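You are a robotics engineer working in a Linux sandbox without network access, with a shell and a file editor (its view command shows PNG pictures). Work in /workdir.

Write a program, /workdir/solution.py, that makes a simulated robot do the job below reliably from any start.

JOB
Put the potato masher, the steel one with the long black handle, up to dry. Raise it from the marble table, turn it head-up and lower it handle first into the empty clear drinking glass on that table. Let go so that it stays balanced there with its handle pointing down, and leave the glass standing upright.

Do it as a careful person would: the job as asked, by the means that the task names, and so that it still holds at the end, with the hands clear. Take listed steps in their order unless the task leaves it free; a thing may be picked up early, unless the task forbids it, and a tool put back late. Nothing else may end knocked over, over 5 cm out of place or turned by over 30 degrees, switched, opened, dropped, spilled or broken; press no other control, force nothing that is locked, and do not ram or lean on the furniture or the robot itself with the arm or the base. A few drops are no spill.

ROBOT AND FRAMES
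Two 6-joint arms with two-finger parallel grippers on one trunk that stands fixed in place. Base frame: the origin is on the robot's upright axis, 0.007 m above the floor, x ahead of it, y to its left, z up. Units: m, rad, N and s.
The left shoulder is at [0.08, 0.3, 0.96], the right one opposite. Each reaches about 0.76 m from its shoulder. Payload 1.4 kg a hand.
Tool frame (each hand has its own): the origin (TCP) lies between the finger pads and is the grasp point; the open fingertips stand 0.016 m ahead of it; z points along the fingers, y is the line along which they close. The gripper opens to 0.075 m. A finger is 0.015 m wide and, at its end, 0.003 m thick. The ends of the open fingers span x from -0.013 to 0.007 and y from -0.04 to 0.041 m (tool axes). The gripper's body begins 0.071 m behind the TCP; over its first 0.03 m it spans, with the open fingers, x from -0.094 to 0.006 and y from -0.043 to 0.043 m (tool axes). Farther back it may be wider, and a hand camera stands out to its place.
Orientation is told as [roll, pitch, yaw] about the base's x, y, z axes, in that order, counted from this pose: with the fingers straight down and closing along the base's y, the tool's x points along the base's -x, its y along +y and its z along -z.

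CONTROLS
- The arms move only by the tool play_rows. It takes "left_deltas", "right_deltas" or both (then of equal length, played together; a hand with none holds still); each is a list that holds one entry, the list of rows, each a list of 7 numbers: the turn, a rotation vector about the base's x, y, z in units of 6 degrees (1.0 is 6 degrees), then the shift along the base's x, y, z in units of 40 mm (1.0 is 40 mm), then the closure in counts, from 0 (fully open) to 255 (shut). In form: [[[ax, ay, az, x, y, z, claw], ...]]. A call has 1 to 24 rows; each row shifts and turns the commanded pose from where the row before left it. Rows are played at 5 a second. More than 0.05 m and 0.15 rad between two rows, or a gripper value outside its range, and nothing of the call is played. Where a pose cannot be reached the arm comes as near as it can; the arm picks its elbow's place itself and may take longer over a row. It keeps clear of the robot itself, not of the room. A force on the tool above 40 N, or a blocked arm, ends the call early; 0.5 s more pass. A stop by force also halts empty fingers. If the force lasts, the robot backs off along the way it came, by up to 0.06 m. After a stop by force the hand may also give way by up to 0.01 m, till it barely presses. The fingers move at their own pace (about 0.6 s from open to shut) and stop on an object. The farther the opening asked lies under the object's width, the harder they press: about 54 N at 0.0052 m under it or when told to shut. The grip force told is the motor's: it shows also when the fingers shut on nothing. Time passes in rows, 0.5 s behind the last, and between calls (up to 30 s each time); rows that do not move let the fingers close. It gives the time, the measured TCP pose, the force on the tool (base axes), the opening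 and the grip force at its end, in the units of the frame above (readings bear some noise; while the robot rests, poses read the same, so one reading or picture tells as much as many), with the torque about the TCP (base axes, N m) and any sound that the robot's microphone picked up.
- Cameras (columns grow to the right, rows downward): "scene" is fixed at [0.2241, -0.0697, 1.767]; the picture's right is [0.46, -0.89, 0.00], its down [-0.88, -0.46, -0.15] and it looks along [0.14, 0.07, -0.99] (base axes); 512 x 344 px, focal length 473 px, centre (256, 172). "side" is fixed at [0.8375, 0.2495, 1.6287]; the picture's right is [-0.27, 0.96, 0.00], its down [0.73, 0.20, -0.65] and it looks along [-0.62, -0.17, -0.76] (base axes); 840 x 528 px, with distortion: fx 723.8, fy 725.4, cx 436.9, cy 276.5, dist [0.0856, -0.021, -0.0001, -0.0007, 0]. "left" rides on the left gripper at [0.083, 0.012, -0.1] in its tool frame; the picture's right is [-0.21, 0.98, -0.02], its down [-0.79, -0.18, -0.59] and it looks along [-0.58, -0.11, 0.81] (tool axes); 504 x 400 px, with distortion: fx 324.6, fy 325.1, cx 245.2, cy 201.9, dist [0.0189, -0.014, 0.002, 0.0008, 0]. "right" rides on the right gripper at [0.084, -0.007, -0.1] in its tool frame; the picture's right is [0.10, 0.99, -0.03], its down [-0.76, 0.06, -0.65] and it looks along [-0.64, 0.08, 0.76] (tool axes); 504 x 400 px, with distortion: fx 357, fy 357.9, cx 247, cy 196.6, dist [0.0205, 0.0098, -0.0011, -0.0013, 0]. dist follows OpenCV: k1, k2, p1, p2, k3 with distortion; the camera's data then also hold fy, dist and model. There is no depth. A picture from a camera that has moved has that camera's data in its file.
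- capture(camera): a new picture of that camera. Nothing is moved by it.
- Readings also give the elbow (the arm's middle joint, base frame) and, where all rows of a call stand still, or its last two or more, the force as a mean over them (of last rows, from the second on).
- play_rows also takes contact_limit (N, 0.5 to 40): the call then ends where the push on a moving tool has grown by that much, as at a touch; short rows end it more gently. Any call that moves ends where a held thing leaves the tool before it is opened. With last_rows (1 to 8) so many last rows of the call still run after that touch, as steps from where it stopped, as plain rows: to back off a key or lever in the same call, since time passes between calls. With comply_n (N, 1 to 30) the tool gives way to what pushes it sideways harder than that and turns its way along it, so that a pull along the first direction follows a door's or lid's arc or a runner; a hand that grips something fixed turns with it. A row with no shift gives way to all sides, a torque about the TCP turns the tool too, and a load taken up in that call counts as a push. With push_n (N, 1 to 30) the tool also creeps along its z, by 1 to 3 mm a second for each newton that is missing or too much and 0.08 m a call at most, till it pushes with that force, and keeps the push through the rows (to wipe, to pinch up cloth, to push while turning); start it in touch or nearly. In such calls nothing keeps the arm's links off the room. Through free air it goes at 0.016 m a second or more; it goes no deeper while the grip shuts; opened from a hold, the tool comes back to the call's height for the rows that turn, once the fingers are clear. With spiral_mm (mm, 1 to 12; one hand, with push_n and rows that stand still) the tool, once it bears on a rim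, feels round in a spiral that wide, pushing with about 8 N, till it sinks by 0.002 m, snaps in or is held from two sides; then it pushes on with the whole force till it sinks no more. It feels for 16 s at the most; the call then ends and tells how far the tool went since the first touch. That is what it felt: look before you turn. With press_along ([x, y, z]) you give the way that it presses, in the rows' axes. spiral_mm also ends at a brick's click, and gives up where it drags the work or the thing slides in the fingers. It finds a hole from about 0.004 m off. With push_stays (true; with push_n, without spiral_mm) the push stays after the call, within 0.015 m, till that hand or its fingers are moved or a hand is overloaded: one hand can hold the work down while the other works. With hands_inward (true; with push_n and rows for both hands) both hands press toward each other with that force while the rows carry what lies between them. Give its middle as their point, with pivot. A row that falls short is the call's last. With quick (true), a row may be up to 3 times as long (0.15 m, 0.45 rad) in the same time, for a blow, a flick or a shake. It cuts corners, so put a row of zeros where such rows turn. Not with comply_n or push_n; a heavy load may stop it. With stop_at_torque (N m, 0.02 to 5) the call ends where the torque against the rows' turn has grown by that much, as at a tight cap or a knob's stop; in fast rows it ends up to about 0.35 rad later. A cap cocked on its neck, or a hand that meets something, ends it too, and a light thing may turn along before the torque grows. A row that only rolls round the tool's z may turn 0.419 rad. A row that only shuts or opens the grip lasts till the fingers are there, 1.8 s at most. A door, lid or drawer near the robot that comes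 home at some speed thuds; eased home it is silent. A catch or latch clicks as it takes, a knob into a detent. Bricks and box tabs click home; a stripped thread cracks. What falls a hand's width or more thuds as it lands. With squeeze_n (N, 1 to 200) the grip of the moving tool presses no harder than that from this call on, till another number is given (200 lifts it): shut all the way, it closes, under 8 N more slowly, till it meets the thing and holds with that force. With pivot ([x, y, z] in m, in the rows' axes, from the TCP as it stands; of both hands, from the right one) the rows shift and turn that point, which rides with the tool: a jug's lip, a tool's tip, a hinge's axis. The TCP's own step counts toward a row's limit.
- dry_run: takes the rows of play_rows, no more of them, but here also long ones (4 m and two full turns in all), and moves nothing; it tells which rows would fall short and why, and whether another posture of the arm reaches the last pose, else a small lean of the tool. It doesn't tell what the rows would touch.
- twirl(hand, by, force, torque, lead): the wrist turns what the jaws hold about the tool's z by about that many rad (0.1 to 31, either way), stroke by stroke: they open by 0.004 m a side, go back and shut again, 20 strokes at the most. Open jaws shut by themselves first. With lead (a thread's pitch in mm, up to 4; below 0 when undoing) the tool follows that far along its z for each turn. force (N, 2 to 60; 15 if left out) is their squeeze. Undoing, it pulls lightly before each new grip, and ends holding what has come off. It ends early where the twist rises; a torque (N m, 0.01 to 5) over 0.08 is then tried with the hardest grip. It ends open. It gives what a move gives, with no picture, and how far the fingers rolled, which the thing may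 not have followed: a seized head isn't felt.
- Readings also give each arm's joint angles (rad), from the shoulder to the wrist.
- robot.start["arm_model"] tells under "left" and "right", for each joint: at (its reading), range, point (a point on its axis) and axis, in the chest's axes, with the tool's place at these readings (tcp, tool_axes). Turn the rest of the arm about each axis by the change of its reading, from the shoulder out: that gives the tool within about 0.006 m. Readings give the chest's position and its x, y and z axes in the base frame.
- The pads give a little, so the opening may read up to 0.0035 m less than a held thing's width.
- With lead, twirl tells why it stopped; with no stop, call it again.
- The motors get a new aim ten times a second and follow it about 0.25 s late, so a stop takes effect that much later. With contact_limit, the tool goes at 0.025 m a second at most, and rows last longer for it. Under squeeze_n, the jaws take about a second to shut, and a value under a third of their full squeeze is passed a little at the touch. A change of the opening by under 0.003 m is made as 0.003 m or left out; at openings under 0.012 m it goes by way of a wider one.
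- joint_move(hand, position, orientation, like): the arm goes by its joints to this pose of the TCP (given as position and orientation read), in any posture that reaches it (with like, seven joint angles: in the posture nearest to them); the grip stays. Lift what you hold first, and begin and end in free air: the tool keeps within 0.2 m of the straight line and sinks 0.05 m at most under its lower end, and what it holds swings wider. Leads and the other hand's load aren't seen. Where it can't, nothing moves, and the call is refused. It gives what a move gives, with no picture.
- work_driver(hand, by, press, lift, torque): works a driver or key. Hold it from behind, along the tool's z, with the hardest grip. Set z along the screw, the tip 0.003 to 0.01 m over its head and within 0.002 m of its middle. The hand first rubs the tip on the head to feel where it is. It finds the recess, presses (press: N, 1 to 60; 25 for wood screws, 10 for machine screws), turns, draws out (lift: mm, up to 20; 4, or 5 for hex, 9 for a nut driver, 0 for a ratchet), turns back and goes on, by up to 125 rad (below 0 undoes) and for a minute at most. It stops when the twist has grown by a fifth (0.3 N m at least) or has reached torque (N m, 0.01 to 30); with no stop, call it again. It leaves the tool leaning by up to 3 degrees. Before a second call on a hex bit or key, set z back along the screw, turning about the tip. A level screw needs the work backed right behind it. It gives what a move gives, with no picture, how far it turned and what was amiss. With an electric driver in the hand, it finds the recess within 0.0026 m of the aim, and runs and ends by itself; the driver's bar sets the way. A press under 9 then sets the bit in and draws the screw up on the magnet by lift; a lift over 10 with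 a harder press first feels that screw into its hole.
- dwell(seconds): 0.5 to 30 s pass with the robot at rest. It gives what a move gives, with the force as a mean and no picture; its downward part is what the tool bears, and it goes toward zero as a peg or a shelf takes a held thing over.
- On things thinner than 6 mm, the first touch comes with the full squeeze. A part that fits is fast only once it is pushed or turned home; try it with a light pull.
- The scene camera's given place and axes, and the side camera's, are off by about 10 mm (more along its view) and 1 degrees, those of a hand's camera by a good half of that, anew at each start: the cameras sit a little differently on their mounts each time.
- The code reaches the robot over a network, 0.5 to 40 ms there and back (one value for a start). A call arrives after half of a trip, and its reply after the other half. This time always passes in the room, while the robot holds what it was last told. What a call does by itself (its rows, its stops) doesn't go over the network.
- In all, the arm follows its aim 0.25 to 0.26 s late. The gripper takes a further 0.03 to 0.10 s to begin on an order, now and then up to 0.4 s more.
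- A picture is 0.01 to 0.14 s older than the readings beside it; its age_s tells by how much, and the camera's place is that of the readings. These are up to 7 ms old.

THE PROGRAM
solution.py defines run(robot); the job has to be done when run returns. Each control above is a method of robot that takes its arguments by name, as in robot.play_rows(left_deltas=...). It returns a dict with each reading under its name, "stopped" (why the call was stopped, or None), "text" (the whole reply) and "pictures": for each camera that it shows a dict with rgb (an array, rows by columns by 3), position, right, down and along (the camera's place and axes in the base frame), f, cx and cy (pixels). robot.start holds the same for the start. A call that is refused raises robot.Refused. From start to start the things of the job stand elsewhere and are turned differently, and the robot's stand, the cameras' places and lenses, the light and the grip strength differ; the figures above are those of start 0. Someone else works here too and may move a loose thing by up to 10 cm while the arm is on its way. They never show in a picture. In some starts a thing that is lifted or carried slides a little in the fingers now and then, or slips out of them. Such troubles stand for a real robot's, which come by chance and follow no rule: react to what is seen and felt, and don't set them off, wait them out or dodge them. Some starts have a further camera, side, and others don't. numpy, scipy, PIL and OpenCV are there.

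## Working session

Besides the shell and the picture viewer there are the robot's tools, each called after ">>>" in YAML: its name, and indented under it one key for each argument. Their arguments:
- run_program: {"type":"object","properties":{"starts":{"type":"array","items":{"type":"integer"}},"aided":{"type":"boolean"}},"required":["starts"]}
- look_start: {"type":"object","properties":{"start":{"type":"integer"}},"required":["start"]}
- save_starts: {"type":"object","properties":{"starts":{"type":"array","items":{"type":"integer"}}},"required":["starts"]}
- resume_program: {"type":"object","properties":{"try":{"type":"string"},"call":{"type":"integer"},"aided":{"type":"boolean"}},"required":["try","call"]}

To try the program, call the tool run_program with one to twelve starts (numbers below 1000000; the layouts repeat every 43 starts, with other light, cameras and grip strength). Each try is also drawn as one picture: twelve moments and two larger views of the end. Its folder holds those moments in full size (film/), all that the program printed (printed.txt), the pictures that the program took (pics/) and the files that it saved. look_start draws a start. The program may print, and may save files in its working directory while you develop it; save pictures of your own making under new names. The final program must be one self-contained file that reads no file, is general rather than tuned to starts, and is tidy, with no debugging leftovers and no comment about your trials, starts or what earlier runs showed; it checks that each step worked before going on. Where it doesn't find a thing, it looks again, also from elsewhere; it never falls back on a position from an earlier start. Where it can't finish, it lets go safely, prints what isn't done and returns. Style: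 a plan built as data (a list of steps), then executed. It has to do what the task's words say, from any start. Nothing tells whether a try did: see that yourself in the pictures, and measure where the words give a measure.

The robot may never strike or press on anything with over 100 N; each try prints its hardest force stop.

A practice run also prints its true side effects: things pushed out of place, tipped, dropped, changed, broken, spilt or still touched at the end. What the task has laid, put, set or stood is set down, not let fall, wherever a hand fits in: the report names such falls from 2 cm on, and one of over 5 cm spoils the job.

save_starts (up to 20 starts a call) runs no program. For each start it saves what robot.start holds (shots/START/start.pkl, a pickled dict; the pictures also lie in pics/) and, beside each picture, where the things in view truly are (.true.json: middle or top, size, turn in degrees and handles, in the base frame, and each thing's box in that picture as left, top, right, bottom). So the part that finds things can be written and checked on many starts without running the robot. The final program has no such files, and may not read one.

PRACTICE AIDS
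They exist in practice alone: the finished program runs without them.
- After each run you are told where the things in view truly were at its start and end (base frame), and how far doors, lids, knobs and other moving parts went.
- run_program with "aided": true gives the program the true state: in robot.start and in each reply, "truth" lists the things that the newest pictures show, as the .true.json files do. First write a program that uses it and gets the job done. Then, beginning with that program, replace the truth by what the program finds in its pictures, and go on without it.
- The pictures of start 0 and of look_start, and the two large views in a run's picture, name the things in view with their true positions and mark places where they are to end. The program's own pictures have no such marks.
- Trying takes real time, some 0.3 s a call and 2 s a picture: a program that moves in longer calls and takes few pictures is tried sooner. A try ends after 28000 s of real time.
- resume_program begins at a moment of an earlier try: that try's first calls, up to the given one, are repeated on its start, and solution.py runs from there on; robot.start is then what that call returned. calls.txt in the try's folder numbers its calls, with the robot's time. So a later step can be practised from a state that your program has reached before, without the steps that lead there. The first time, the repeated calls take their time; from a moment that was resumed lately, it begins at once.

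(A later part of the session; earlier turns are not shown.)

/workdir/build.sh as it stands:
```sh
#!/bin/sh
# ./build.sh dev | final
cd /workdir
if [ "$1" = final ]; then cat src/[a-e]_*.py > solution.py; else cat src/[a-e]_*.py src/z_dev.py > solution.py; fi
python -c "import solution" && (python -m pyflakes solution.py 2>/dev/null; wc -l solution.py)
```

>>> run_program:
  starts: [89,90,91,92,93,94,95,96,97,98,99,101]

```text
start 89: the program ran to its end; ended at 172 s after 138 calls; force stops 0; side effects: none; picture: runs/039_start89/film.png
truly, at the start (base frame, m): potato masher middle [0.514, 0.352, 0.763], turned 11.0 degrees; juice glass middle [0.531, 0.11, 0.803], turned 35.0 degrees; paper napkin middle [0.161, 0.53, 0.751], its own corners [[0.158, 0.643, 0.751], [0.048, 0.527, 0.751], [0.165, 0.417, 0.751], [0.274, 0.534, 0.751]], 100% lying open; wiping cloth middle [0.338, 0.646, 0.751], its own corners [[0.319, 0.77, 0.754], [0.216, 0.664, 0.751], [0.357, 0.527, 0.752], [0.46, 0.634, 0.751]], 100% lying open; banknote middle [0.036, 0.604, 0.751], its own corners [[-0.043, 0.632, 0.751], [0.061, 0.524, 0.751], [0.114, 0.575, 0.751], [0.01, 0.683, 0.751]], 100% lying open; ladle middle [0.416, 0.492, 0.794], turned -129.0 degrees; banknote checker middle [0.216, 0.873, 0.825], turned -46.0 degrees; baklava piece middle [-0.073, 0.72, 0.767], turned -126.0 degrees; baklava tray middle [-0.102, 0.798, 0.759], turned -46.0 degrees; pager base station 4 key middle [0.033, 0.953, 0.794], slid to -0.0 (shut 0.0, open 0.003); baklava piece middle [-0.128, 0.773, 0.767], turned -133.0 degrees; pager base station 2 key middle [0.073, 0.991, 0.794], slid to -0.0 (shut 0.0, open 0.003); baklava piece middle [-0.116, 0.866, 0.767],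 turned -141.0 degrees; pager base station 3 key middle [0.001, 0.987, 0.794], slid to -0.0 (shut 0.0, open 0.003); baklava piece middle [-0.167, 0.814, 0.767], turned -136.0 degrees; pager base station 1 key middle [0.041, 1.025, 0.794], slid to -0.0 (shut 0.0, open 0.003)
truly, at the end (base frame, m): potato masher middle [0.555, 0.128, 0.879], turned 43.0 degrees; juice glass middle [0.531, 0.11, 0.803], turned 35.0 degrees; paper napkin middle [0.161, 0.53, 0.751], its own corners [[0.158, 0.643, 0.751], [0.048, 0.527, 0.751], [0.165, 0.417, 0.751], [0.274, 0.534, 0.751]], 100% lying open; ladle middle [0.416, 0.492, 0.794], turned -129.0 degrees; banknote middle [0.036, 0.604, 0.751], its own corners [[-0.043, 0.632, 0.751], [0.061, 0.524, 0.751], [0.114, 0.575, 0.751], [0.01, 0.683, 0.751]], 100% lying open; wiping cloth middle [0.338, 0.646, 0.751], its own corners [[0.319, 0.77, 0.754], [0.216, 0.664, 0.751], [0.357, 0.527, 0.752], [0.46, 0.634, 0.751]], 100% lying open; baklava piece middle [-0.073, 0.72, 0.767], turned -126.0 degrees
truly, parts that move: pager base station 4 key slides from 0 (shut) to 3 (open) mm: -0 at the start, -0 to -0 on the way, -0 at the end; pager base station 2 key slides from 0 (shut) to 3 (open) mm: -0 at the start, -0 to -0 on the way, -0 at the end; pager base station 3 key slides from 0 (shut) to 3 (open) mm: -0 at the start, -0 to -0 on the way, -0 at the end; pager base station 1 key slides from 0 (shut) to 3 (open) mm: -0 at the start, -0 to -0 on the way, -0 at the end
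Done: the masher stands handle down in the glass.

start 90: the program ran to its end; ended at 150 s after 111 calls; force stops 0; side effects: none; picture: runs/039_start90/film.png
truly, at the start (base frame, m): potato masher middle [0.439, 0.064, 0.767], turned -134.0 degrees; juice glass middle [0.629, -0.173, 0.808], turned 44.0 degrees; ladle middle [0.464, 0.406, 0.799], turned 176.0 degrees
truly, at the end (base frame, m): potato masher middle [0.645, -0.199, 0.882], turned -65.0 degrees; juice glass middle [0.629, -0.172, 0.808], turned 44.0 degrees; ladle middle [0.464, 0.406, 0.799], turned 176.0 degrees
Done: the masher stands handle down in the glass.

start 91: the program ran to its end; ended at 141 s after 109 calls; force stops 0; side effects: none; picture: runs/039_start91/film.png
truly, at the start (base frame, m): potato masher middle [0.468, -0.026, 0.762], turned -107.0 degrees; juice glass middle [0.582, -0.201, 0.803], turned 80.0 degrees; ladle middle [0.556, 0.302, 0.794], turned -159.0 degrees; paper napkin middle [0.177, 0.532, 0.75], its own corners [[0.174, 0.645, 0.751], [0.064, 0.529, 0.75], [0.181, 0.419, 0.75], [0.29, 0.536, 0.75]], 100% lying open; wiping cloth middle [0.354, 0.648, 0.751], its own corners [[0.335, 0.772, 0.753], [0.232, 0.666, 0.751], [0.373, 0.529, 0.751], [0.476, 0.636, 0.751]], 100% lying open
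truly, at the end (base frame, m): potato masher middle [0.598, -0.227, 0.877], turned -65.0 degrees; juice glass middle [0.582, -0.201, 0.803], turned 79.0 degrees; paper napkin middle [0.177, 0.532, 0.75], its own corners [[0.174, 0.645, 0.751], [0.064, 0.529, 0.75], [0.181, 0.419, 0.75], [0.29, 0.536, 0.75]], 100% lying open; banknote middle [0.052, 0.606, 0.75], its own corners [[-0.027, 0.634, 0.75], [0.077, 0.526, 0.75], [0.13, 0.577, 0.75], [0.027, 0.685, 0.75]], 100% lying open; wiping cloth middle [0.354, 0.648, 0.751], its own corners [[0.335, 0.772, 0.753], [0.232, 0.666, 0.751], [0.373, 0.529, 0.751], [0.476, 0.636, 0.751]], 100% lying open; ladle middle [0.556, 0.302, 0.794], turned -159.0 degrees; baklava piece middle [-0.074, 0.732, 0.767], turned -136.0 degrees
Done: the masher stands handle down in the glass.

start 92: the program ran to its end; ended at 182 s after 130 calls; force stops 0; side effects: none; picture: runs/039_start92/film.png
truly, at the start (base frame, m): potato masher middle [0.595, 0.07, 0.778], turned -81.0 degrees; juice glass middle [0.476, -0.173, 0.819], turned -17.0 degrees; ladle middle [0.524, 0.351, 0.81], turned -122.0 degrees; paper napkin middle [0.186, 0.52, 0.766], its own corners [[0.176, 0.632, 0.767], [0.073, 0.509, 0.766], [0.196, 0.407, 0.766], [0.299, 0.53, 0.766]], 100% lying open; wiping cloth middle [0.356, 0.646, 0.767], its own corners [[0.329, 0.769, 0.769], [0.233, 0.657, 0.767], [0.382, 0.528, 0.767], [0.478, 0.641, 0.767]], 100% lying open
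truly, at the end (base frame, m): potato masher middle [0.505, -0.18, 0.894], turned -5.0 degrees; juice glass middle [0.475, -0.173, 0.819], turned -17.0 degrees; paper napkin middle [0.186, 0.52, 0.766], its own corners [[0.176, 0.632, 0.767], [0.073, 0.509, 0.766], [0.196, 0.407, 0.766], [0.299, 0.53, 0.766]], 100% lying open; wiping cloth middle [0.356, 0.646, 0.767], its own corners [[0.329, 0.769, 0.769], [0.233, 0.657, 0.767], [0.382, 0.528, 0.767], [0.478, 0.641, 0.767]], 100% lying open; ladle middle [0.524, 0.351, 0.81], turned -122.0 degrees
truly, parts that move: banknote checker lamp switch turns from 0 (shut) to 90 (open) degrees: 0 at the start, 0 to 0 on the way, 0 at the end
Could not bring a hand over the masher: the masher is not where it was.
Could not take the masher and raise it: the fingers did not meet the table where it should be.
Done: the masher stands handle down in the glass.

start 93: the program ran to its end; ended at 211 s after 153 calls; force stops 0; side effects: none; picture: runs/039_start93/film.png
truly, at the start (base frame, m): potato masher middle [0.333, 0.179, 0.766], turned -100.0 degrees; juice glass middle [0.571, -0.057, 0.807], turned 23.0 degrees; ladle middle [0.457, 0.518, 0.798], turned -116.0 degrees; paper napkin middle [0.15, 0.61, 0.755], its own corners [[0.132, 0.721, 0.755], [0.038, 0.592, 0.755], [0.168, 0.498, 0.755], [0.262, 0.628, 0.755]], 100% lying open
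truly, at the end (base frame, m): potato masher middle [0.542, -0.059, 0.883], turned -170.0 degrees; juice glass middle [0.572, -0.057, 0.807], turned 22.0 degrees; paper napkin middle [0.15, 0.61, 0.755], its own corners [[0.132, 0.721, 0.755], [0.038, 0.592, 0.755], [0.168, 0.498, 0.755], [0.262, 0.628, 0.755]], 100% lying open; ladle middle [0.457, 0.518, 0.798], turned -116.0 degrees; banknote middle [0.016, 0.666, 0.755], its own corners [[-0.066, 0.685, 0.755], [0.051, 0.591, 0.755], [0.097, 0.648, 0.755], [-0.019, 0.742, 0.755]], 100% lying open; banknote middle [0.072, 0.736, 0.755], its own corners [[-0.01, 0.749, 0.755], [0.113, 0.663, 0.755], [0.155, 0.724, 0.755], [0.032, 0.81, 0.755]], 100% lying open; wiping cloth middle [0.31, 0.748, 0.755], its own corners [[0.275, 0.868, 0.758], [0.187, 0.75, 0.755], [0.345, 0.632, 0.756], [0.433, 0.751, 0.755]], 100% lying open
Could not bring a hand over the masher: the masher is not where it was.
Done: the masher stands handle down in the glass.

start 94: the program ran to its end; ended at 153 s after 116 calls; force stops 0; side effects: none; picture: runs/039_start94/film.png
truly, at the start (base frame, m): potato masher middle [0.427, 0.152, 0.769], turned -176.0 degrees; juice glass middle [0.507, -0.146, 0.809], turned -63.0 degrees; ladle middle [0.829, 0.28, 0.8], turned -160.0 degrees; paper napkin middle [0.612, 0.669, 0.757], its own corners [[0.684, 0.755, 0.758], [0.525, 0.741, 0.757], [0.539, 0.582, 0.757], [0.699, 0.596, 0.757]], 100% lying open
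truly, at the end (base frame, m): potato masher middle [0.48, -0.158, 0.885], turned -164.0 degrees; juice glass middle [0.508, -0.146, 0.809], turned -64.0 degrees
Done: the masher stands handle down in the glass.

start 95: the program ran to its end; ended at 204 s after 164 calls; force stops 0; side effects: none; picture: runs/039_start95/film.png
truly, at the start (base frame, m): potato masher middle [0.357, 0.111, 0.777], turned 179.0 degrees; juice glass middle [0.635, -0.103, 0.818], turned -84.0 degrees; ladle middle [0.692, 0.341, 0.809], turned -112.0 degrees; paper napkin middle [0.276, 0.543, 0.765], its own corners [[0.283, 0.656, 0.766], [0.163, 0.55, 0.766], [0.268, 0.43, 0.765], [0.389, 0.535, 0.765]], 100% lying open; wiping cloth middle [0.463, 0.641, 0.766], its own corners [[0.456, 0.767, 0.768], [0.343, 0.671, 0.766], [0.471, 0.521, 0.766], [0.583, 0.617, 0.766]], 100% lying open; banknote middle [0.158, 0.628, 0.765], its own corners [[0.082, 0.664, 0.765], [0.175, 0.546, 0.765], [0.233, 0.592, 0.765], [0.141, 0.71, 0.765]], 100% lying open; banknote middle [0.229, 0.684, 0.766], its own corners [[0.151, 0.714, 0.765], [0.251, 0.603, 0.765], [0.306, 0.653, 0.765], [0.206, 0.764, 0.766]], 100% lying open
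truly, at the end (base frame, m): potato masher middle [0.61, -0.085, 0.893], turned 155.0 degrees; juice glass middle [0.635, -0.103, 0.818], turned -84.0 degrees; paper napkin middle [0.276, 0.543, 0.765], its own corners [[0.283, 0.656, 0.766], [0.163, 0.55, 0.766], [0.268, 0.43, 0.765], [0.389, 0.535, 0.765]], 100% lying open; banknote middle [0.158, 0.628, 0.765], its own corners [[0.082, 0.664, 0.765], [0.175, 0.546, 0.765], [0.233, 0.592, 0.765], [0.141, 0.71, 0.765]], 100% lying open; banknote middle [0.229, 0.684, 0.766], its own corners [[0.151, 0.714, 0.765], [0.251, 0.603, 0.765], [0.306, 0.653, 0.765], [0.206, 0.764, 0.766]], 100% lying open; wiping cloth middle [0.463, 0.641, 0.766], its own corners [[0.456, 0.767, 0.768], [0.343, 0.671, 0.766], [0.471, 0.521, 0.766], [0.583, 0.617, 0.766]], 100% lying open; baklava piece middle [0.045, 0.766, 0.782], turned -142.0 degrees; banknote checker lamp switch middle [0.429, 0.841, 0.926], turned to 0.0 degrees (shut 0.0, open 90.0); baklava piece middle [0.011, 0.812, 0.782], turned -139.0 degrees
truly, parts that move: banknote checker lamp switch turns from 0 (shut) to 90 (open) degrees: 0 at the start, 0 to 0 on the way, 0 at the end
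Done: the masher stands handle down in the glass.

start 96: the program ran to its end; ended at 139 s after 106 calls; force stops 0; side effects: none; picture: runs/039_start96/film.png
truly, at the start (base frame, m): potato masher middle [0.453, 0.088, 0.766], turned -101.0 degrees; juice glass middle [0.6, -0.05, 0.807], turned -27.0 degrees; ladle middle [0.507, 0.391, 0.798], turned -143.0 degrees
truly, at the end (base frame, m): potato masher middle [0.623, -0.069, 0.882], turned -50.0 degrees; juice glass middle [0.599, -0.049, 0.807], turned -27.0 degrees; ladle middle [0.507, 0.391, 0.798], turned -143.0 degrees
Could not bring a hand over the masher: the masher is not where it was.
Done: the masher stands handle down in the glass.

start 97: the program ran to its end; ended at 227 s after 170 calls; force stops 0; side effects: none; picture: runs/039_start97/film.png
truly, at the start (base frame, m): potato masher middle [0.614, -0.035, 0.776], turned -24.0 degrees; juice glass middle [0.499, -0.238, 0.816], turned -63.0 degrees; ladle middle [0.516, 0.27, 0.807], turned -122.0 degrees; paper napkin middle [0.213, 0.55, 0.764], its own corners [[0.221, 0.663, 0.765], [0.1, 0.558, 0.764], [0.206, 0.437, 0.764], [0.326, 0.543, 0.764]], 100% lying open; wiping cloth middle [0.4, 0.649, 0.765], its own corners [[0.393, 0.774, 0.767], [0.281, 0.678, 0.765], [0.408, 0.528, 0.765], [0.52, 0.624, 0.765]], 100% lying open
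truly, at the end (base frame, m): potato masher middle [0.527, -0.225, 0.892], turned 35.0 degrees; juice glass middle [0.499, -0.238, 0.816], turned -63.0 degrees; paper napkin middle [0.213, 0.55, 0.764], its own corners [[0.221, 0.663, 0.765], [0.1, 0.558, 0.764], [0.206, 0.437, 0.764], [0.326, 0.543, 0.764]], 100% lying open; banknote middle [0.095, 0.636, 0.764], its own corners [[0.02, 0.672, 0.764], [0.112, 0.554, 0.764], [0.171, 0.6, 0.764], [0.078, 0.718, 0.764]], 100% lying open; banknote middle [0.166, 0.691, 0.764], its own corners [[0.088, 0.722, 0.764], [0.189, 0.611, 0.764], [0.244, 0.661, 0.764], [0.143, 0.772, 0.764]], 100% lying open; wiping cloth middle [0.4, 0.649, 0.765], its own corners [[0.393, 0.774, 0.767], [0.281, 0.678, 0.765], [0.408, 0.528, 0.765], [0.52, 0.624, 0.765]], 100% lying open; banknote checker lamp switch middle [0.366, 0.849, 0.925], turned to 0.0 degrees (shut 0.0, open 90.0); baklava piece middle [-0.017, 0.774, 0.781], turned -142.0 degrees; baklava piece middle [0.041, 0.818, 0.781], turned -139.0 degrees; ladle middle [0.516, 0.27, 0.807], turned -122.0 degrees
truly, parts that move: banknote checker lamp switch turns from 0 (shut) to 90 (open) degrees: 0 at the start, 0 to 0 on the way, 0 at the end
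Could not bring a hand over the masher: the masher is not where it was.
Done: the masher stands handle down in the glass.

start 98: the program ran to its end; ended at 229 s after 176 calls; force stops 0; side effects: none; picture: runs/039_start98/film.png
truly, at the start (base frame, m): potato masher middle [0.658, -0.047, 0.763], turned -104.0 degrees; juice glass middle [0.543, 0.041, 0.804], turned 12.0 degrees
truly, at the end (base frame, m): potato masher middle [0.569, 0.026, 0.88], turned -38.0 degrees; juice glass middle [0.543, 0.041, 0.804], turned 12.0 degrees
Could not bring a hand over the masher: the masher is not where it was.
Done: the masher stands handle down in the glass.

start 99: the program ran to its end; ended at 192 s after 156 calls; force stops 0; side effects: none; picture: runs/039_start99/film.png
truly, at the start (base frame, m): potato masher middle [0.653, 0.264, 0.776], turned 72.0 degrees; juice glass middle [0.637, 0.031, 0.817], turned -43.0 degrees; ladle middle [0.501, 0.451, 0.808], turned -114.0 degrees; paper napkin middle [0.151, 0.546, 0.765], its own corners [[0.142, 0.659, 0.765], [0.038, 0.537, 0.765], [0.16, 0.433, 0.765], [0.264, 0.555, 0.765]], 100% lying open; wiping cloth middle [0.322, 0.671, 0.765], its own corners [[0.296, 0.794, 0.768], [0.199, 0.682, 0.765], [0.347, 0.553, 0.766], [0.444, 0.664, 0.765]], 100% lying open
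truly, at the end (base frame, m): potato masher middle [0.658, 0.052, 0.892], turned 50.0 degrees; juice glass middle [0.636, 0.03, 0.817], turned -43.0 degrees; paper napkin middle [0.151, 0.546, 0.765], its own corners [[0.142, 0.659, 0.765], [0.038, 0.537, 0.765], [0.16, 0.433, 0.765], [0.264, 0.555, 0.765]], 100% lying open; wiping cloth middle [0.322, 0.671, 0.765], its own corners [[0.296, 0.794, 0.768], [0.199, 0.682, 0.765], [0.347, 0.553, 0.766], [0.444, 0.664, 0.765]], 100% lying open; banknote middle [0.022, 0.613, 0.765], its own corners [[-0.058, 0.638, 0.764], [0.051, 0.535, 0.764], [0.102, 0.588, 0.765], [-0.007, 0.691, 0.764]], 100% lying open; banknote middle [0.083, 0.678, 0.765], its own corners [[0.002, 0.697, 0.764], [0.118, 0.602, 0.764], [0.165, 0.659, 0.765], [0.049, 0.755, 0.765]], 100% lying open; ladle middle [0.501, 0.451, 0.808], turned -114.0 degrees; banknote checker lamp switch middle [0.259, 0.864, 0.925], turned to 0.0 degrees (shut 0.0, open 90.0)
truly, parts that move: banknote checker lamp switch turns from 0 (shut) to 90 (open) degrees: 0 at the start, 0 to 0 on the way, 0 at the end
Could not bring a hand over the masher: the masher is not where it was.
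Done: the masher stands handle down in the glass.

start 101: the program ran to its end; ended at 162 s after 117 calls; force stops 0; side effects: none; picture: runs/039_start101/film.png
truly, at the start (base frame, m): potato masher middle [0.482, 0.162, 0.771], turned -157.0 degrees; juice glass middle [0.499, -0.031, 0.812], turned -31.0 degrees; ladle middle [0.46, 0.466, 0.803], turned 177.0 degrees; paper napkin middle [0.139, 0.537, 0.76], its own corners [[0.129, 0.65, 0.76], [0.026, 0.528, 0.76], [0.149, 0.425, 0.759], [0.252, 0.547, 0.759]], 100% lying open; wiping cloth middle [0.309, 0.663, 0.76], its own corners [[0.283, 0.786, 0.762], [0.186, 0.674, 0.76], [0.335, 0.546, 0.76], [0.431, 0.658, 0.76]], 100% lying open
truly, at the end (base frame, m): potato masher middle [0.473, -0.044, 0.887], turned -154.0 degrees; juice glass middle [0.5, -0.031, 0.812], turned -31.0 degrees; paper napkin middle [0.139, 0.537, 0.76], its own corners [[0.129, 0.65, 0.76], [0.026, 0.528, 0.76], [0.149, 0.425, 0.759], [0.252, 0.547, 0.759]], 100% lying open; ladle middle [0.46, 0.466, 0.803], turned 177.0 degrees; wiping cloth middle [0.309, 0.663, 0.76], its own corners [[0.283, 0.786, 0.762], [0.186, 0.674, 0.76], [0.335, 0.546, 0.76], [0.431, 0.658, 0.76]], 100% lying open; banknote middle [0.071, 0.67, 0.76], its own corners [[-0.011, 0.688, 0.759], [0.106, 0.594, 0.759], [0.152, 0.651, 0.759], [0.036, 0.745, 0.76]], 100% lying open; banknote middle [0.01, 0.604, 0.76], its own corners [[-0.071, 0.628, 0.759], [0.039, 0.526, 0.759], [0.09, 0.58, 0.76], [-0.02, 0.682, 0.759]], 100% lying open
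Could not bring a hand over the masher: the masher is not where it was.
Done: the masher stands handle down in the glass.
```

```bash
cd /workdir && ./build.sh dev
```

```text
1496 solution.py
```

>>> run_program:
  starts: [92,102,103,105,106,107,108,109,110,111,112,115]
  aided: true

```text
start 92: the program ran to its end; ended at 211 s after 166 calls; force stops 0; side effects: none; picture: runs/040_start92/film.png
truly, at the start (base frame, m): potato masher middle [0.595, 0.07, 0.778], turned -81.0 degrees; juice glass middle [0.476, -0.173, 0.819], turned -17.0 degrees; ladle middle [0.524, 0.351, 0.81], turned -122.0 degrees; paper napkin middle [0.186, 0.52, 0.766], its own corners [[0.176, 0.632, 0.767], [0.073, 0.509, 0.766], [0.196, 0.407, 0.766], [0.299, 0.53, 0.766]], 100% lying open; wiping cloth middle [0.356, 0.646, 0.767], its own corners [[0.329, 0.769, 0.769], [0.233, 0.657, 0.767], [0.382, 0.528, 0.767], [0.478, 0.641, 0.767]], 100% lying open
truly, at the end (base frame, m): potato masher middle [0.445, -0.174, 0.894], turned 179.0 degrees; juice glass middle [0.476, -0.173, 0.819], turned -17.0 degrees; paper napkin middle [0.186, 0.52, 0.766], its own corners [[0.176, 0.632, 0.767], [0.073, 0.509, 0.766], [0.196, 0.407, 0.766], [0.299, 0.53, 0.766]], 100% lying open; wiping cloth middle [0.356, 0.646, 0.767], its own corners [[0.329, 0.769, 0.769], [0.233, 0.657, 0.767], [0.382, 0.528, 0.767], [0.478, 0.641, 0.767]], 100% lying open; ladle middle [0.524, 0.351, 0.81], turned -122.0 degrees
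Done: the masher stands handle down in the glass.

start 102: the program ran to its end; ended at 195 s after 161 calls; force stops 0; side effects: none; picture: runs/040_start102/film.png
truly, at the start (base frame, m): potato masher middle [0.596, 0.018, 0.762], turned -31.0 degrees; juice glass middle [0.461, -0.119, 0.803], turned 92.0 degrees; ladle middle [0.553, 0.331, 0.794], turned 164.0 degrees; paper napkin middle [0.208, 0.532, 0.75], its own corners [[0.208, 0.645, 0.751], [0.095, 0.532, 0.751], [0.207, 0.419, 0.75], [0.321, 0.532, 0.75]], 100% lying open; wiping cloth middle [0.388, 0.642, 0.751], its own corners [[0.373, 0.767, 0.753], [0.267, 0.664, 0.751], [0.404, 0.523, 0.751], [0.509, 0.626, 0.751]], 100% lying open
truly, at the end (base frame, m): potato masher middle [0.435, -0.114, 0.877], turned 159.0 degrees; juice glass middle [0.465, -0.122, 0.803], turned 90.0 degrees; paper napkin middle [0.208, 0.532, 0.75], its own corners [[0.208, 0.645, 0.751], [0.095, 0.532, 0.751], [0.207, 0.419, 0.75], [0.321, 0.532, 0.75]], 100% lying open; banknote middle [0.085, 0.61, 0.75], its own corners [[0.007, 0.641, 0.75], [0.107, 0.529, 0.75], [0.162, 0.579, 0.75], [0.062, 0.69, 0.75]], 100% lying open; banknote middle [0.152, 0.67, 0.751], its own corners [[0.072, 0.695, 0.75], [0.18, 0.591, 0.75], [0.231, 0.644, 0.75], [0.123, 0.749, 0.751]], 100% lying open; wiping cloth middle [0.388, 0.642, 0.751], its own corners [[0.373, 0.767, 0.753], [0.267, 0.664, 0.751], [0.404, 0.523, 0.751], [0.509, 0.626, 0.751]], 100% lying open; ladle middle [0.553, 0.331, 0.794], turned 164.0 degrees; banknote checker lamp switch middle [0.341, 0.84, 0.911], turned to 0.0 degrees (shut 0.0, open 90.0); baklava piece middle [-0.037, 0.74, 0.767], turned -138.0 degrees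; baklava piece middle [0.019, 0.789, 0.767], turned -136.0 degrees
truly, parts that move: banknote checker lamp switch turns from 0 (shut) to 90 (open) degrees: 0 at the start, 0 to 0 on the way, 0 at the end
Done: the masher stands handle down in the glass.

start 103: the program ran to its end; ended at 150 s after 118 calls; force stops 0; side effects: none; picture: runs/040_start103/film.png
truly, at the start (base frame, m): potato masher middle [0.48, -0.122, 0.77], turned 156.0 degrees; juice glass middle [0.691, 0.137, 0.81], turned -99.0 degrees; ladle middle [0.334, -0.32, 0.801], turned 55.0 degrees
truly, at the end (base frame, m): potato masher middle [0.683, 0.109, 0.886], turned -116.0 degrees; juice glass middle [0.694, 0.138, 0.81], turned -104.0 degrees; wiping cloth middle [0.329, -0.693, 0.759], its own corners [[0.266, -0.802, 0.761], [0.413, -0.784, 0.759], [0.389, -0.589, 0.759], [0.242, -0.607, 0.759]], 100% lying open; ladle middle [0.334, -0.32, 0.801], turned 55.0 degrees; banknote checker lamp switch middle [0.247, -0.879, 0.919], turned to 0.0 degrees (shut 0.0, open 90.0)
truly, parts that move: banknote checker lamp switch turns from 0 (shut) to 90 (open) degrees: 0 at the start, 0 to 0 on the way, 0 at the end
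Done: the masher stands handle down in the glass.

start 105: the program ran to its end; ended at 137 s after 107 calls; force stops 0; side effects: none; picture: runs/040_start105/film.png
truly, at the start (base frame, m): potato masher middle [0.44, 0.167, 0.779], turned 23.0 degrees; juice glass middle [0.452, -0.051, 0.819], turned -29.0 degrees; ladle middle [0.372, 0.379, 0.81], turned -96.0 degrees; paper napkin middle [0.132, 0.564, 0.767], its own corners [[0.136, 0.677, 0.768], [0.019, 0.568, 0.767], [0.128, 0.451, 0.767], [0.245, 0.56, 0.767]], 100% lying open; wiping cloth middle [0.316, 0.668, 0.768], its own corners [[0.305, 0.793, 0.77], [0.196, 0.694, 0.768], [0.327, 0.548, 0.768], [0.437, 0.647, 0.768]], 100% lying open
truly, at the end (base frame, m): potato masher middle [0.478, -0.037, 0.895], turned 36.0 degrees; juice glass middle [0.451, -0.051, 0.819], turned -29.0 degrees; paper napkin middle [0.132, 0.564, 0.767], its own corners [[0.136, 0.677, 0.768], [0.019, 0.568, 0.767], [0.128, 0.451, 0.767], [0.245, 0.56, 0.767]], 100% lying open; wiping cloth middle [0.316, 0.668, 0.768], its own corners [[0.305, 0.793, 0.77], [0.196, 0.694, 0.768], [0.327, 0.548, 0.768], [0.437, 0.647, 0.768]], 100% lying open; ladle middle [0.372, 0.379, 0.81], turned -96.0 degrees; banknote middle [0.081, 0.703, 0.767], its own corners [[0.002, 0.732, 0.767], [0.106, 0.624, 0.767], [0.159, 0.675, 0.767], [0.055, 0.783, 0.768]], 100% lying open; banknote checker lamp switch middle [0.277, 0.867, 0.928], turned to 0.0 degrees (shut 0.0, open 90.0)
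truly, parts that move: banknote checker lamp switch turns from 0 (shut) to 90 (open) degrees: 0 at the start, 0 to 0 on the way, 0 at the end
Done: the masher stands handle down in the glass.

start 106: the program ran to its end; ended at 186 s after 147 calls; force stops 0; side effects: none; picture: runs/040_start106/film.png
truly, at the start (base frame, m): potato masher middle [0.682, 0.092, 0.767], turned -37.0 degrees; juice glass middle [0.583, -0.045, 0.808], turned -103.0 degrees; ladle middle [0.538, 0.425, 0.799], turned -88.0 degrees; paper napkin middle [0.204, 0.523, 0.755], its own corners [[0.21, 0.636, 0.756], [0.091, 0.53, 0.755], [0.198, 0.41, 0.755], [0.317, 0.517, 0.755]], 100% lying open; wiping cloth middle [0.39, 0.623, 0.756], its own corners [[0.382, 0.749, 0.758], [0.271, 0.652, 0.756], [0.399, 0.503, 0.756], [0.511, 0.601, 0.756]], 100% lying open
truly, at the end (base frame, m): potato masher middle [0.607, -0.026, 0.883], turned 41.0 degrees; juice glass middle [0.583, -0.045, 0.808], turned -103.0 degrees; paper napkin middle [0.204, 0.523, 0.755], its own corners [[0.21, 0.636, 0.756], [0.091, 0.53, 0.755], [0.198, 0.41, 0.755], [0.317, 0.517, 0.755]], 100% lying open; banknote middle [0.085, 0.607, 0.755], its own corners [[0.01, 0.643, 0.755], [0.103, 0.526, 0.755], [0.161, 0.572, 0.755], [0.067, 0.689, 0.755]], 100% lying open; banknote middle [0.155, 0.664, 0.755], its own corners [[0.077, 0.694, 0.755], [0.179, 0.583, 0.755], [0.234, 0.634, 0.755], [0.132, 0.744, 0.756]], 100% lying open; wiping cloth middle [0.39, 0.623, 0.756], its own corners [[0.382, 0.749, 0.758], [0.271, 0.652, 0.756], [0.399, 0.503, 0.756], [0.511, 0.601, 0.756]], 100% lying open; ladle middle [0.538, 0.425, 0.799], turned -88.0 degrees; banknote checker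 middle [0.288, 0.86, 0.83], turned -51.0 degrees
Done: the masher stands handle down in the glass.

start 107: the program ran to its end; ended at 254 s after 215 calls; force stops 0; side effects: none; picture: runs/040_start107/film.png
truly, at the start (base frame, m): potato masher middle [0.44, -0.18, 0.774], turned -130.0 degrees; juice glass middle [0.718, 0.1, 0.814], turned -135.0 degrees; ladle middle [0.449, -0.423, 0.805], turned -30.0 degrees; wiping cloth middle [0.357, -0.733, 0.763], its own corners [[0.293, -0.841, 0.765], [0.44, -0.825, 0.763], [0.418, -0.629, 0.763], [0.271, -0.646, 0.763]], 100% lying open
truly, at the end (base frame, m): potato masher middle [0.698, 0.078, 0.889], turned -136.0 degrees; juice glass middle [0.718, 0.1, 0.814], turned -135.0 degrees; ladle middle [0.449, -0.423, 0.805], turned -30.0 degrees; wiping cloth middle [0.357, -0.733, 0.763], its own corners [[0.293, -0.841, 0.765], [0.44, -0.825, 0.763], [0.418, -0.629, 0.763], [0.271, -0.646, 0.763]], 100% lying open
Could not set it on the floor of the glass: the handle is not on the floor of the glass.
Done: the masher stands handle down in the glass.

start 108: the program ran to its end; ended at 268 s after 220 calls; force stops 0; side effects: none; picture: runs/040_start108/film.png
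truly, at the start (base frame, m): potato masher middle [0.515, 0.202, 0.763], turned -53.0 degrees; juice glass middle [0.681, -0.055, 0.803], turned 63.0 degrees; ladle middle [0.466, 0.448, 0.794], turned 180.0 degrees; paper napkin middle [0.106, 0.554, 0.751], its own corners [[0.102, 0.668, 0.752], [-0.007, 0.55, 0.751], [0.111, 0.441, 0.751], [0.219, 0.559, 0.751]], 100% lying open; wiping cloth middle [0.282, 0.672, 0.752], its own corners [[0.262, 0.796, 0.754], [0.16, 0.689, 0.752], [0.302, 0.553, 0.752], [0.404, 0.66, 0.752]], 100% lying open
truly, at the end (base frame, m): potato masher middle [0.656, -0.074, 0.879], turned -147.0 degrees; juice glass middle [0.681, -0.055, 0.803], turned 63.0 degrees; paper napkin middle [0.106, 0.554, 0.751], its own corners [[0.102, 0.668, 0.752], [-0.007, 0.55, 0.751], [0.111, 0.441, 0.751], [0.219, 0.559, 0.751]], 100% lying open; ladle middle [0.466, 0.448, 0.794], turned 180.0 degrees; wiping cloth middle [0.282, 0.672, 0.752], its own corners [[0.262, 0.796, 0.754], [0.16, 0.689, 0.752], [0.302, 0.553, 0.752], [0.404, 0.66, 0.752]], 100% lying open; banknote middle [0.045, 0.69, 0.751], its own corners [[-0.036, 0.712, 0.751], [0.076, 0.612, 0.751], [0.125, 0.667, 0.751], [0.013, 0.767, 0.751]], 100% lying open; banknote middle [-0.02, 0.627, 0.751], its own corners [[-0.099, 0.655, 0.751], [0.006, 0.547, 0.751], [0.059, 0.599, 0.751], [-0.046, 0.707, 0.751]], 100% lying open
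Could not bring a hand over the masher: the masher is not where it was.
Could not set it on the floor of the glass: the handle is not on the floor of the glass.
Done: the masher stands handle down in the glass.

start 109: the program ran to its end; ended at 121 s after 94 calls; force stops 0; side effects: none; picture: runs/040_start109/film.png
truly, at the start (base frame, m): potato masher middle [0.525, 0.142, 0.78], turned -85.0 degrees; juice glass middle [0.47, -0.136, 0.821], turned -155.0 degrees; ladle middle [0.763, 0.381, 0.812], turned 159.0 degrees
truly, at the end (base frame, m): potato masher middle [0.501, -0.139, 0.896], turned -5.0 degrees; juice glass middle [0.47, -0.136, 0.821], turned -155.0 degrees
Done: the masher stands handle down in the glass.

start 110: the program ran to its end; ended at 252 s after 206 calls; force stops 0; side effects: none; picture: runs/040_start110/film.png
truly, at the start (base frame, m): potato masher middle [0.643, 0.353, 0.779], turned 10.0 degrees; juice glass middle [0.598, -0.113, 0.82], turned 178.0 degrees; wiping cloth middle [0.276, 0.693, 0.768], its own corners [[0.245, 0.815, 0.771], [0.153, 0.699, 0.768], [0.307, 0.576, 0.769], [0.399, 0.692, 0.768]], 100% lying open; paper napkin middle [0.111, 0.561, 0.768], its own corners [[0.097, 0.673, 0.768], [-0.001, 0.547, 0.768], [0.125, 0.449, 0.768], [0.223, 0.575, 0.768]], 100% lying open; ladle middle [0.532, 0.47, 0.811], turned -143.0 degrees; banknote middle [0.038, 0.69, 0.768], its own corners [[-0.044, 0.706, 0.767], [0.076, 0.616, 0.767], [0.12, 0.675, 0.768], [0.0, 0.765, 0.768]], 100% lying open; banknote checker lamp switch middle [0.205, 0.883, 0.928], turned to 0.0 degrees (shut 0.0, open 90.0); banknote middle [-0.021, 0.622, 0.768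], its own corners [[-0.102, 0.644, 0.767], [0.012, 0.545, 0.767], [0.06, 0.601, 0.768], [-0.053, 0.7, 0.767]], 100% lying open; banknote checker middle [0.133, 0.907, 0.842], turned -41.0 degrees
truly, at the end (base frame, m): potato masher middle [0.624, -0.098, 0.895], turned 37.0 degrees; juice glass middle [0.597, -0.113, 0.82], turned 178.0 degrees; paper napkin middle [0.111, 0.561, 0.768], its own corners [[0.097, 0.673, 0.768], [-0.001, 0.547, 0.768], [0.125, 0.449, 0.768], [0.223, 0.575, 0.768]], 100% lying open; wiping cloth middle [0.276, 0.693, 0.768], its own corners [[0.245, 0.815, 0.771], [0.153, 0.699, 0.768], [0.307, 0.576, 0.769], [0.399, 0.692, 0.768]], 100% lying open; ladle middle [0.532, 0.47, 0.811], turned -143.0 degrees; banknote middle [-0.021, 0.622, 0.768], its own corners [[-0.102, 0.644, 0.767], [0.012, 0.545, 0.767], [0.06, 0.601, 0.768], [-0.053, 0.7, 0.767]], 100% lying open; banknote middle [0.038, 0.69, 0.768], its own corners [[-0.044, 0.706, 0.767], [0.076, 0.616, 0.767], [0.12, 0.675, 0.768], [0.0, 0.765, 0.768]], 100% lying open; banknote checker lamp switch middle [0.205, 0.883, 0.928], turned to 0.0 degrees (shut 0.0, open 90.0)
truly, parts that move: banknote checker lamp switch turns from 0 (shut) to 90 (open) degrees: 0 at the start, 0 to 0 on the way, 0 at the end
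Could not bring a hand over the masher: the masher is not where it was.
Done: the masher stands handle down in the glass.

start 111: the program ran to its end; ended at 256 s after 207 calls; force stops 0; side effects: none; picture: runs/040_start111/film.png
truly, at the start (base frame, m): potato masher middle [0.663, 0.088, 0.765], turned 32.0 degrees; juice glass middle [0.534, -0.25, 0.806], turned -62.0 degrees; ladle middle [0.603, 0.334, 0.797], turned -140.0 degrees; paper napkin middle [0.119, 0.546, 0.754], its own corners [[0.109, 0.659, 0.754], [0.006, 0.536, 0.754], [0.129, 0.434, 0.754], [0.232, 0.557, 0.754]], 100% lying open; wiping cloth middle [0.289, 0.673, 0.754], its own corners [[0.262, 0.796, 0.757], [0.166, 0.683, 0.754], [0.315, 0.555, 0.755], [0.411, 0.668, 0.754]], 100% lying open
truly, at the end (base frame, m): potato masher middle [0.559, -0.234, 0.881], turned 37.0 degrees; juice glass middle [0.533, -0.251, 0.806], turned -62.0 degrees; paper napkin middle [0.119, 0.546, 0.754], its own corners [[0.109, 0.659, 0.754], [0.006, 0.536, 0.754], [0.129, 0.434, 0.754], [0.232, 0.557, 0.754]], 100% lying open; wiping cloth middle [0.289, 0.673, 0.754], its own corners [[0.262, 0.796, 0.757], [0.166, 0.683, 0.754], [0.315, 0.555, 0.755], [0.411, 0.668, 0.754]], 100% lying open; banknote middle [-0.011, 0.612, 0.754], its own corners [[-0.091, 0.636, 0.754], [0.019, 0.534, 0.754], [0.069, 0.588, 0.754], [-0.041, 0.69, 0.754]], 100% lying open
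Could not bring a hand over the masher: the masher is not where it was.
Done: the masher stands handle down in the glass.

start 112: the program ran to its end; ended at 33 s after 19 calls; force stops 0; side effects: none; picture: runs/040_start112/film.png
truly, at the start (base frame, m): potato masher middle [0.752, 0.202, 0.771], turned -1.0 degrees; juice glass middle [0.563, 0.031, 0.811], turned 105.0 degrees; ladle middle [0.458, 0.443, 0.802], turned -106.0 degrees; paper napkin middle [0.088, 0.525, 0.759], its own corners [[0.071, 0.637, 0.759], [-0.024, 0.507, 0.759], [0.106, 0.413, 0.759], [0.2, 0.543, 0.759]], 100% lying open; wiping cloth middle [0.249, 0.662, 0.759], its own corners [[0.214, 0.783, 0.762], [0.126, 0.665, 0.759], [0.283, 0.547, 0.76], [0.371, 0.665, 0.759]], 100% lying open
truly, at the end (base frame, m): potato masher middle [0.821, 0.129, 0.771], turned 3.0 degrees; juice glass middle [0.563, 0.031, 0.811], turned 105.0 degrees; paper napkin middle [0.088, 0.525, 0.759], its own corners [[0.071, 0.637, 0.759], [-0.024, 0.507, 0.759], [0.106, 0.413, 0.759], [0.2, 0.543, 0.759]], 100% lying open; wiping cloth middle [0.249, 0.662, 0.759], its own corners [[0.214, 0.783, 0.762], [0.126, 0.665, 0.759], [0.283, 0.547, 0.76], [0.371, 0.665, 0.759]], 100% lying open; ladle middle [0.458, 0.443, 0.802], turned -106.0 degrees; banknote middle [0.011, 0.652, 0.759], its own corners [[-0.072, 0.665, 0.759], [0.051, 0.579, 0.759], [0.094, 0.639, 0.759], [-0.029, 0.725, 0.759]], 100% lying open; banknote middle [-0.046, 0.582, 0.759], its own corners [[-0.127, 0.6, 0.759], [-0.011, 0.506, 0.759], [0.036, 0.564, 0.759], [-0.081, 0.658, 0.759]], 100% lying open
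Could not bring a hand over the masher: the masher is not where it was.
Could not bring a hand over the masher: no hand can take the masher to the glass.
Could not bring a hand over the masher: no hand can take the masher to the glass.
Could not bring a hand over the masher: no hand can take the masher to the glass.
Not done: bring a hand over the masher; take the masher and raise it; see that it sits in the fingers; turn it

start 115: the program ran to its end; ended at 286 s after 231 calls; force stops 0; side effects: none; picture: runs/040_start115/film.png
truly, at the start (base frame, m): potato masher middle [0.621, 0.124, 0.766], turned 48.0 degrees; juice glass middle [0.511, -0.206, 0.807], turned -61.0 degrees; ladle middle [0.541, 0.218, 0.798], turned -131.0 degrees; paper napkin middle [0.27, 0.42, 0.754], its own corners [[0.265, 0.533, 0.755], [0.157, 0.415, 0.754], [0.275, 0.307, 0.754], [0.383, 0.425, 0.754]], 100% lying open; wiping cloth middle [0.445, 0.538, 0.755], its own corners [[0.424, 0.662, 0.757], [0.323, 0.554, 0.755], [0.466, 0.42, 0.755], [0.567, 0.528, 0.755]], 100% lying open; banknote middle [0.143, 0.491, 0.754], its own corners [[0.064, 0.519, 0.754], [0.17, 0.412, 0.754], [0.222, 0.464, 0.754], [0.117, 0.571, 0.754]], 100% lying open; banknote checker lamp switch middle [0.389, 0.733, 0.915], turned to 0.0 degrees (shut 0.0, open 90.0)
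truly, at the end (base frame, m): potato masher middle [0.535, -0.189, 0.882], turned 26.0 degrees; juice glass middle [0.509, -0.206, 0.807], turned -60.0 degrees; banknote middle [0.143, 0.491, 0.754], its own corners [[0.064, 0.519, 0.754], [0.17, 0.412, 0.754], [0.222, 0.464, 0.754], [0.117, 0.571, 0.754]], 100% lying open; paper napkin middle [0.27, 0.42, 0.754], its own corners [[0.265, 0.533, 0.755], [0.157, 0.415, 0.754], [0.275, 0.307, 0.754], [0.383, 0.425, 0.754]], 100% lying open; banknote checker lamp switch middle [0.389, 0.733, 0.915], turned to 0.0 degrees (shut 0.0, open 90.0); wiping cloth middle [0.445, 0.538, 0.755], its own corners [[0.424, 0.662, 0.757], [0.323, 0.554, 0.755], [0.466, 0.42, 0.755], [0.567, 0.528, 0.755]], 100% lying open; banknote checker middle [0.319, 0.763, 0.829], turned -45.0 degrees; baklava piece middle [0.031, 0.71, 0.771], turned -136.0 degrees; baklava tray middle [0.003, 0.683, 0.763], turned -45.0 degrees; pager base station call key middle [0.097, 0.802, 0.798], slid to -0.0 (shut 0.0, open 0.003); pager base station 4 key middle [0.136, 0.841, 0.798], slid to -0.0 (shut 0.0, open 0.003); baklava piece middle [-0.012, 0.751, 0.771], turned -140.0 degrees; baklava piece middle [-0.062, 0.699, 0.771], turned -135.0 degrees; pager base station stop key middle [0.064, 0.836, 0.798], slid to -0.0 (shut 0.0, open 0.003)
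truly, parts that move: banknote checker lamp switch turns from 0 (shut) to 90 (open) degrees: 0 at the start, 0 to 0 on the way, 0 at the end; pager base station call key slides from 0 (shut) to 3 (open) mm: -0 at the start, -0 to -0 on the way, -0 at the end; pager base station 4 key slides from 0 (shut) to 3 (open) mm: -0 at the start, -0 to -0 on the way, -0 at the end; pager base station stop key slides from 0 (shut) to 3 (open) mm: -0 at the start, -0 to -0 on the way, -0 at the end; pager base station 2 key slides from 0 (shut) to 3 (open) mm: -0 at the start, -0 to -0 on the way, -0 at the end
Could not bring a hand over the masher: this grasp is out of reach.
Could not take the masher and raise it: the masher slipped from the fingers.
Could not lay it within easy reach: the masher slipped from the fingers.
Done: the masher stands handle down in the glass.
```

```bash
cd /workdir && cut -c1-200 runs/040_start112/trace.txt | head -24; cat dev.py; cat tmp/t7.py
```

```text
[0 t=0] free_hands
[0 t=0] clear_view
[2 t=5] survey
   lying 0.89
   glass [([567, 34, 762], 0.89), ([570, 33, 765], 0.77)]
   glass [([587, 33, 765], 0.73), ([588, 32, 764], 0.72)]
[6 t=12] approach
   masher [889 198 781] yaw -2 left at [-205    0] tilt 37 roll 0 skew 0 ease 0.68 ('to', array([631, 368, 781]), 60)
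   fit 0.79 [0.91 0.73] moved [-14  -2  18]
   head 0.73
   fit 0.33 [0.19 0.5 ] moved [ 5  2 -3]
   head 0.58
Could not bring a hand over the masher: the masher is not where it was.
[13 t=20] free_hands
[13 t=20] clear_view
[16 t=27] survey
   lying 0.88
   glass [([574, 30, 767], 0.88), ([819, -212, 763], 0.58)]
[17 t=27] approach
Could not bring a hand over the masher: no hand can take the masher to the glass.
[17 t=27] free_hands
[17 t=27] clear_view
[17 t=27] survey
   lying 0.88
import pickle,json,glob,time,sys,os
src=''.join(open(f).read() for f in sorted(glob.glob('/workdir/src/[a-e]_*.py')))
exec(compile(src,'core','exec'))
np.set_printoptions(precision=3,suppress=True,linewidth=200)
def shot(i):
    d=pickle.load(open(f'/workdir/shots/{i}/start.pkl','rb'))
    T={x['name']:x for f in glob.glob(f'/workdir/shots/{i}/pics/*.true.json') for x in json.load(open(f))['things']}
    return d,T
def true_masher(m):
    return pose(m['centre'],about(Z,rad(m['yaw']))@about(Y,-rad(m['tilt'])))@pose(.128*X)
def true_glass(g): return np.array([*g['centre'][:2],g['foot_top_z'][0]])
def draw_masher(im,v,M,col=(0,0,255)):
    P=np.vstack([HEAD_LINES[:,:3],np.linspace(HEEL,NECK,8)[:,None]*X])
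    for u in v.project(place(M,P)): cv2.circle(im,tuple(int(round(a)) for a in u),1,col,-1)
def draw_glass(im,v,g,col=(255,0,0)):
    o=heading(np.linspace(0,6.28,24))
    for u in v.project(np.vstack([g+o*FOOT_RADIUS,g+o*RIM_RADIUS+Z*GLASS_HEIGHT])): cv2.circle(im,tuple(int(round(a)) for a in u),0,col,-1)
def tile(ims,n,out='/workdir/tmp/a.png',size=None):
    if size: ims=[cv2.resize(i,size,interpolation=cv2.INTER_AREA) for i in ims]
    while len(ims)%n: ims.append(np.zeros_like(ims[0]))
    cv2.imwrite(out,np.vstack([np.hstack(ims[k:k+n]) for k in range(0,len(ims),n)]))
def label(im,t): cv2.putText(im,str(t),(5,20),0,0.6,(0,0,255),2); return im
def load(run):
    L=pickle.load(open(glob.glob(f'/workdir/runs/{run}/log.pkl')[0],'rb'))
    for e in L:
        if e['kind']=='cap': e['pic']['rgb']=cv2.imdecode(e['pic']['rgb'],1)
    return L
def view_of(e):
    return View(e['camera'],e['pic'],e['readings'],1. if e['camera'] in('scene','side') else .2 if e['tag']=='approach' else .42)
def annotated(e):
    v=view_of(e); im=e['pic']['rgb'][...,::-1].copy(); im=cv2.convertScaleAbs(im,alpha=200/max(np.percentile(im,90),60))
    cv2.drawContours(im,cv2.findContours((v.open<.5).astype(np.uint8),cv2.RETR_LIST,cv2.CHAIN_APPROX_NONE)[0],-1,(0,200,200),1)
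    if e.get('masher'):
        m=e['masher'][-1] if e['tag']!='survey' else max(e['masher'],key=lambda m:m[1]); v.frame=m[4]; draw_masher(im,v,m[0])
    if e.get('glass') and e['glass'][0][0]:
        o=heading(np.linspace(0,6.28,24)); g=e['glass'][0][0][0][0]; v.frame=e['glass'][0][2]
        for u in v.project(place(g,np.vstack([o*FOOT_RADIUS,o*RIM_RADIUS+Z*GLASS_HEIGHT]))): cv2.circle(im,tuple(int(round(a)) for a in u),1,(255,0,0),-1)
    return label(im,f"{e['n']} {e['tag']}")
exec(open('/workdir/dev.py').read())
N=int(sys.argv[2]); stats={}; mode=sys.argv[3] if len(sys.argv)>3 else ''
def more(*g): 
    global SHIFT_GRIPS; SHIFT_GRIPS=Grips(*map(np.concatenate,zip(SHIFT_GRIPS,*g)))
if 'h' in mode: more(grips_at([(-0.122, 0), (-0.15, 0), (-0.18, 0), (-0.205, 0),(-.218,0)],0,[37,44],[-24,24],[0,-20,20,-35,35]))
if 'w' in mode: more(grips_at([(x,s*WIRE_SPREAD) for x in(-.035,-.06) for s in(1,-1)],0,[0,10,20,29,37,44],[-24,24,-35,35,-45,45],SKEWS))
for i in range(33):
    rng=np.random.default_rng(int(sys.argv[1])*100+i)
    d,T=shot(i)
    v=View('scene',d['pictures']['scene'],d,1.0)
    top,things=map_table(v,.76); P=map_points(.76)
    M0=laid_flat(true_masher(T['potato masher']),0); gt=true_glass(T['juice glass'])
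    things[:]=False
    if 'ladle' in T:
        l=T['ladle']; Q=(P-l['centre'])@about(Z,rad(l['yaw'])); things=((abs(Q[...,0])<.155)&(abs(Q[...,1])<.015))|(np.hypot(Q[...,0]-.12,Q[...,1])<.045)
    top=depth_in(top)>-.03
    room=Room(gt[2],top,things); room.glass=gt
    for n in range(N):
      for _ in range(100):
        Mt=pose(rng.uniform(.05,.1)*heading(rng.uniform(0,6.3)))@M0
        if room.masher_clearance(Mt)>.005: break
      txt=f'{i}.{n} h {place(Mt,-.16*X)[:2]} yaw {np.degrees(bearing_of(Mt[:3,0])):.0f} g {gt[:2]} rad {min(round(float(norm((place(Mt,-.16*X)-SHOULDER[h])[:2])),2) for h in SIDE)} clear {room.masher_clearance(Mt):.3f}'; t0=time.time()
      try:
        for k in range(4):
          g=plan_grasp(room,Mt)
          if g.spot is None: break
          txt+=f' | {g.hand[0]} x{g.held[0,3]:.2f} p{np.degrees(np.arccos(-g.held[2,2])):.0f} r{np.degrees(np.arcsin(g.held[2,1])):.0f}'; Mt=g.spot
      except Setback as e: txt+=' FAIL ease %.2f'%max(rate_grasps(room,h,Mt@SHIFT_GRIPS.skew@SHIFT_GRIPS.held).max() for h in SIDE); k='fail'
      stats[k]=stats.get(k,0)+1
      if k not in(0,1,2): print(txt,flush=True)
print(stats)
```

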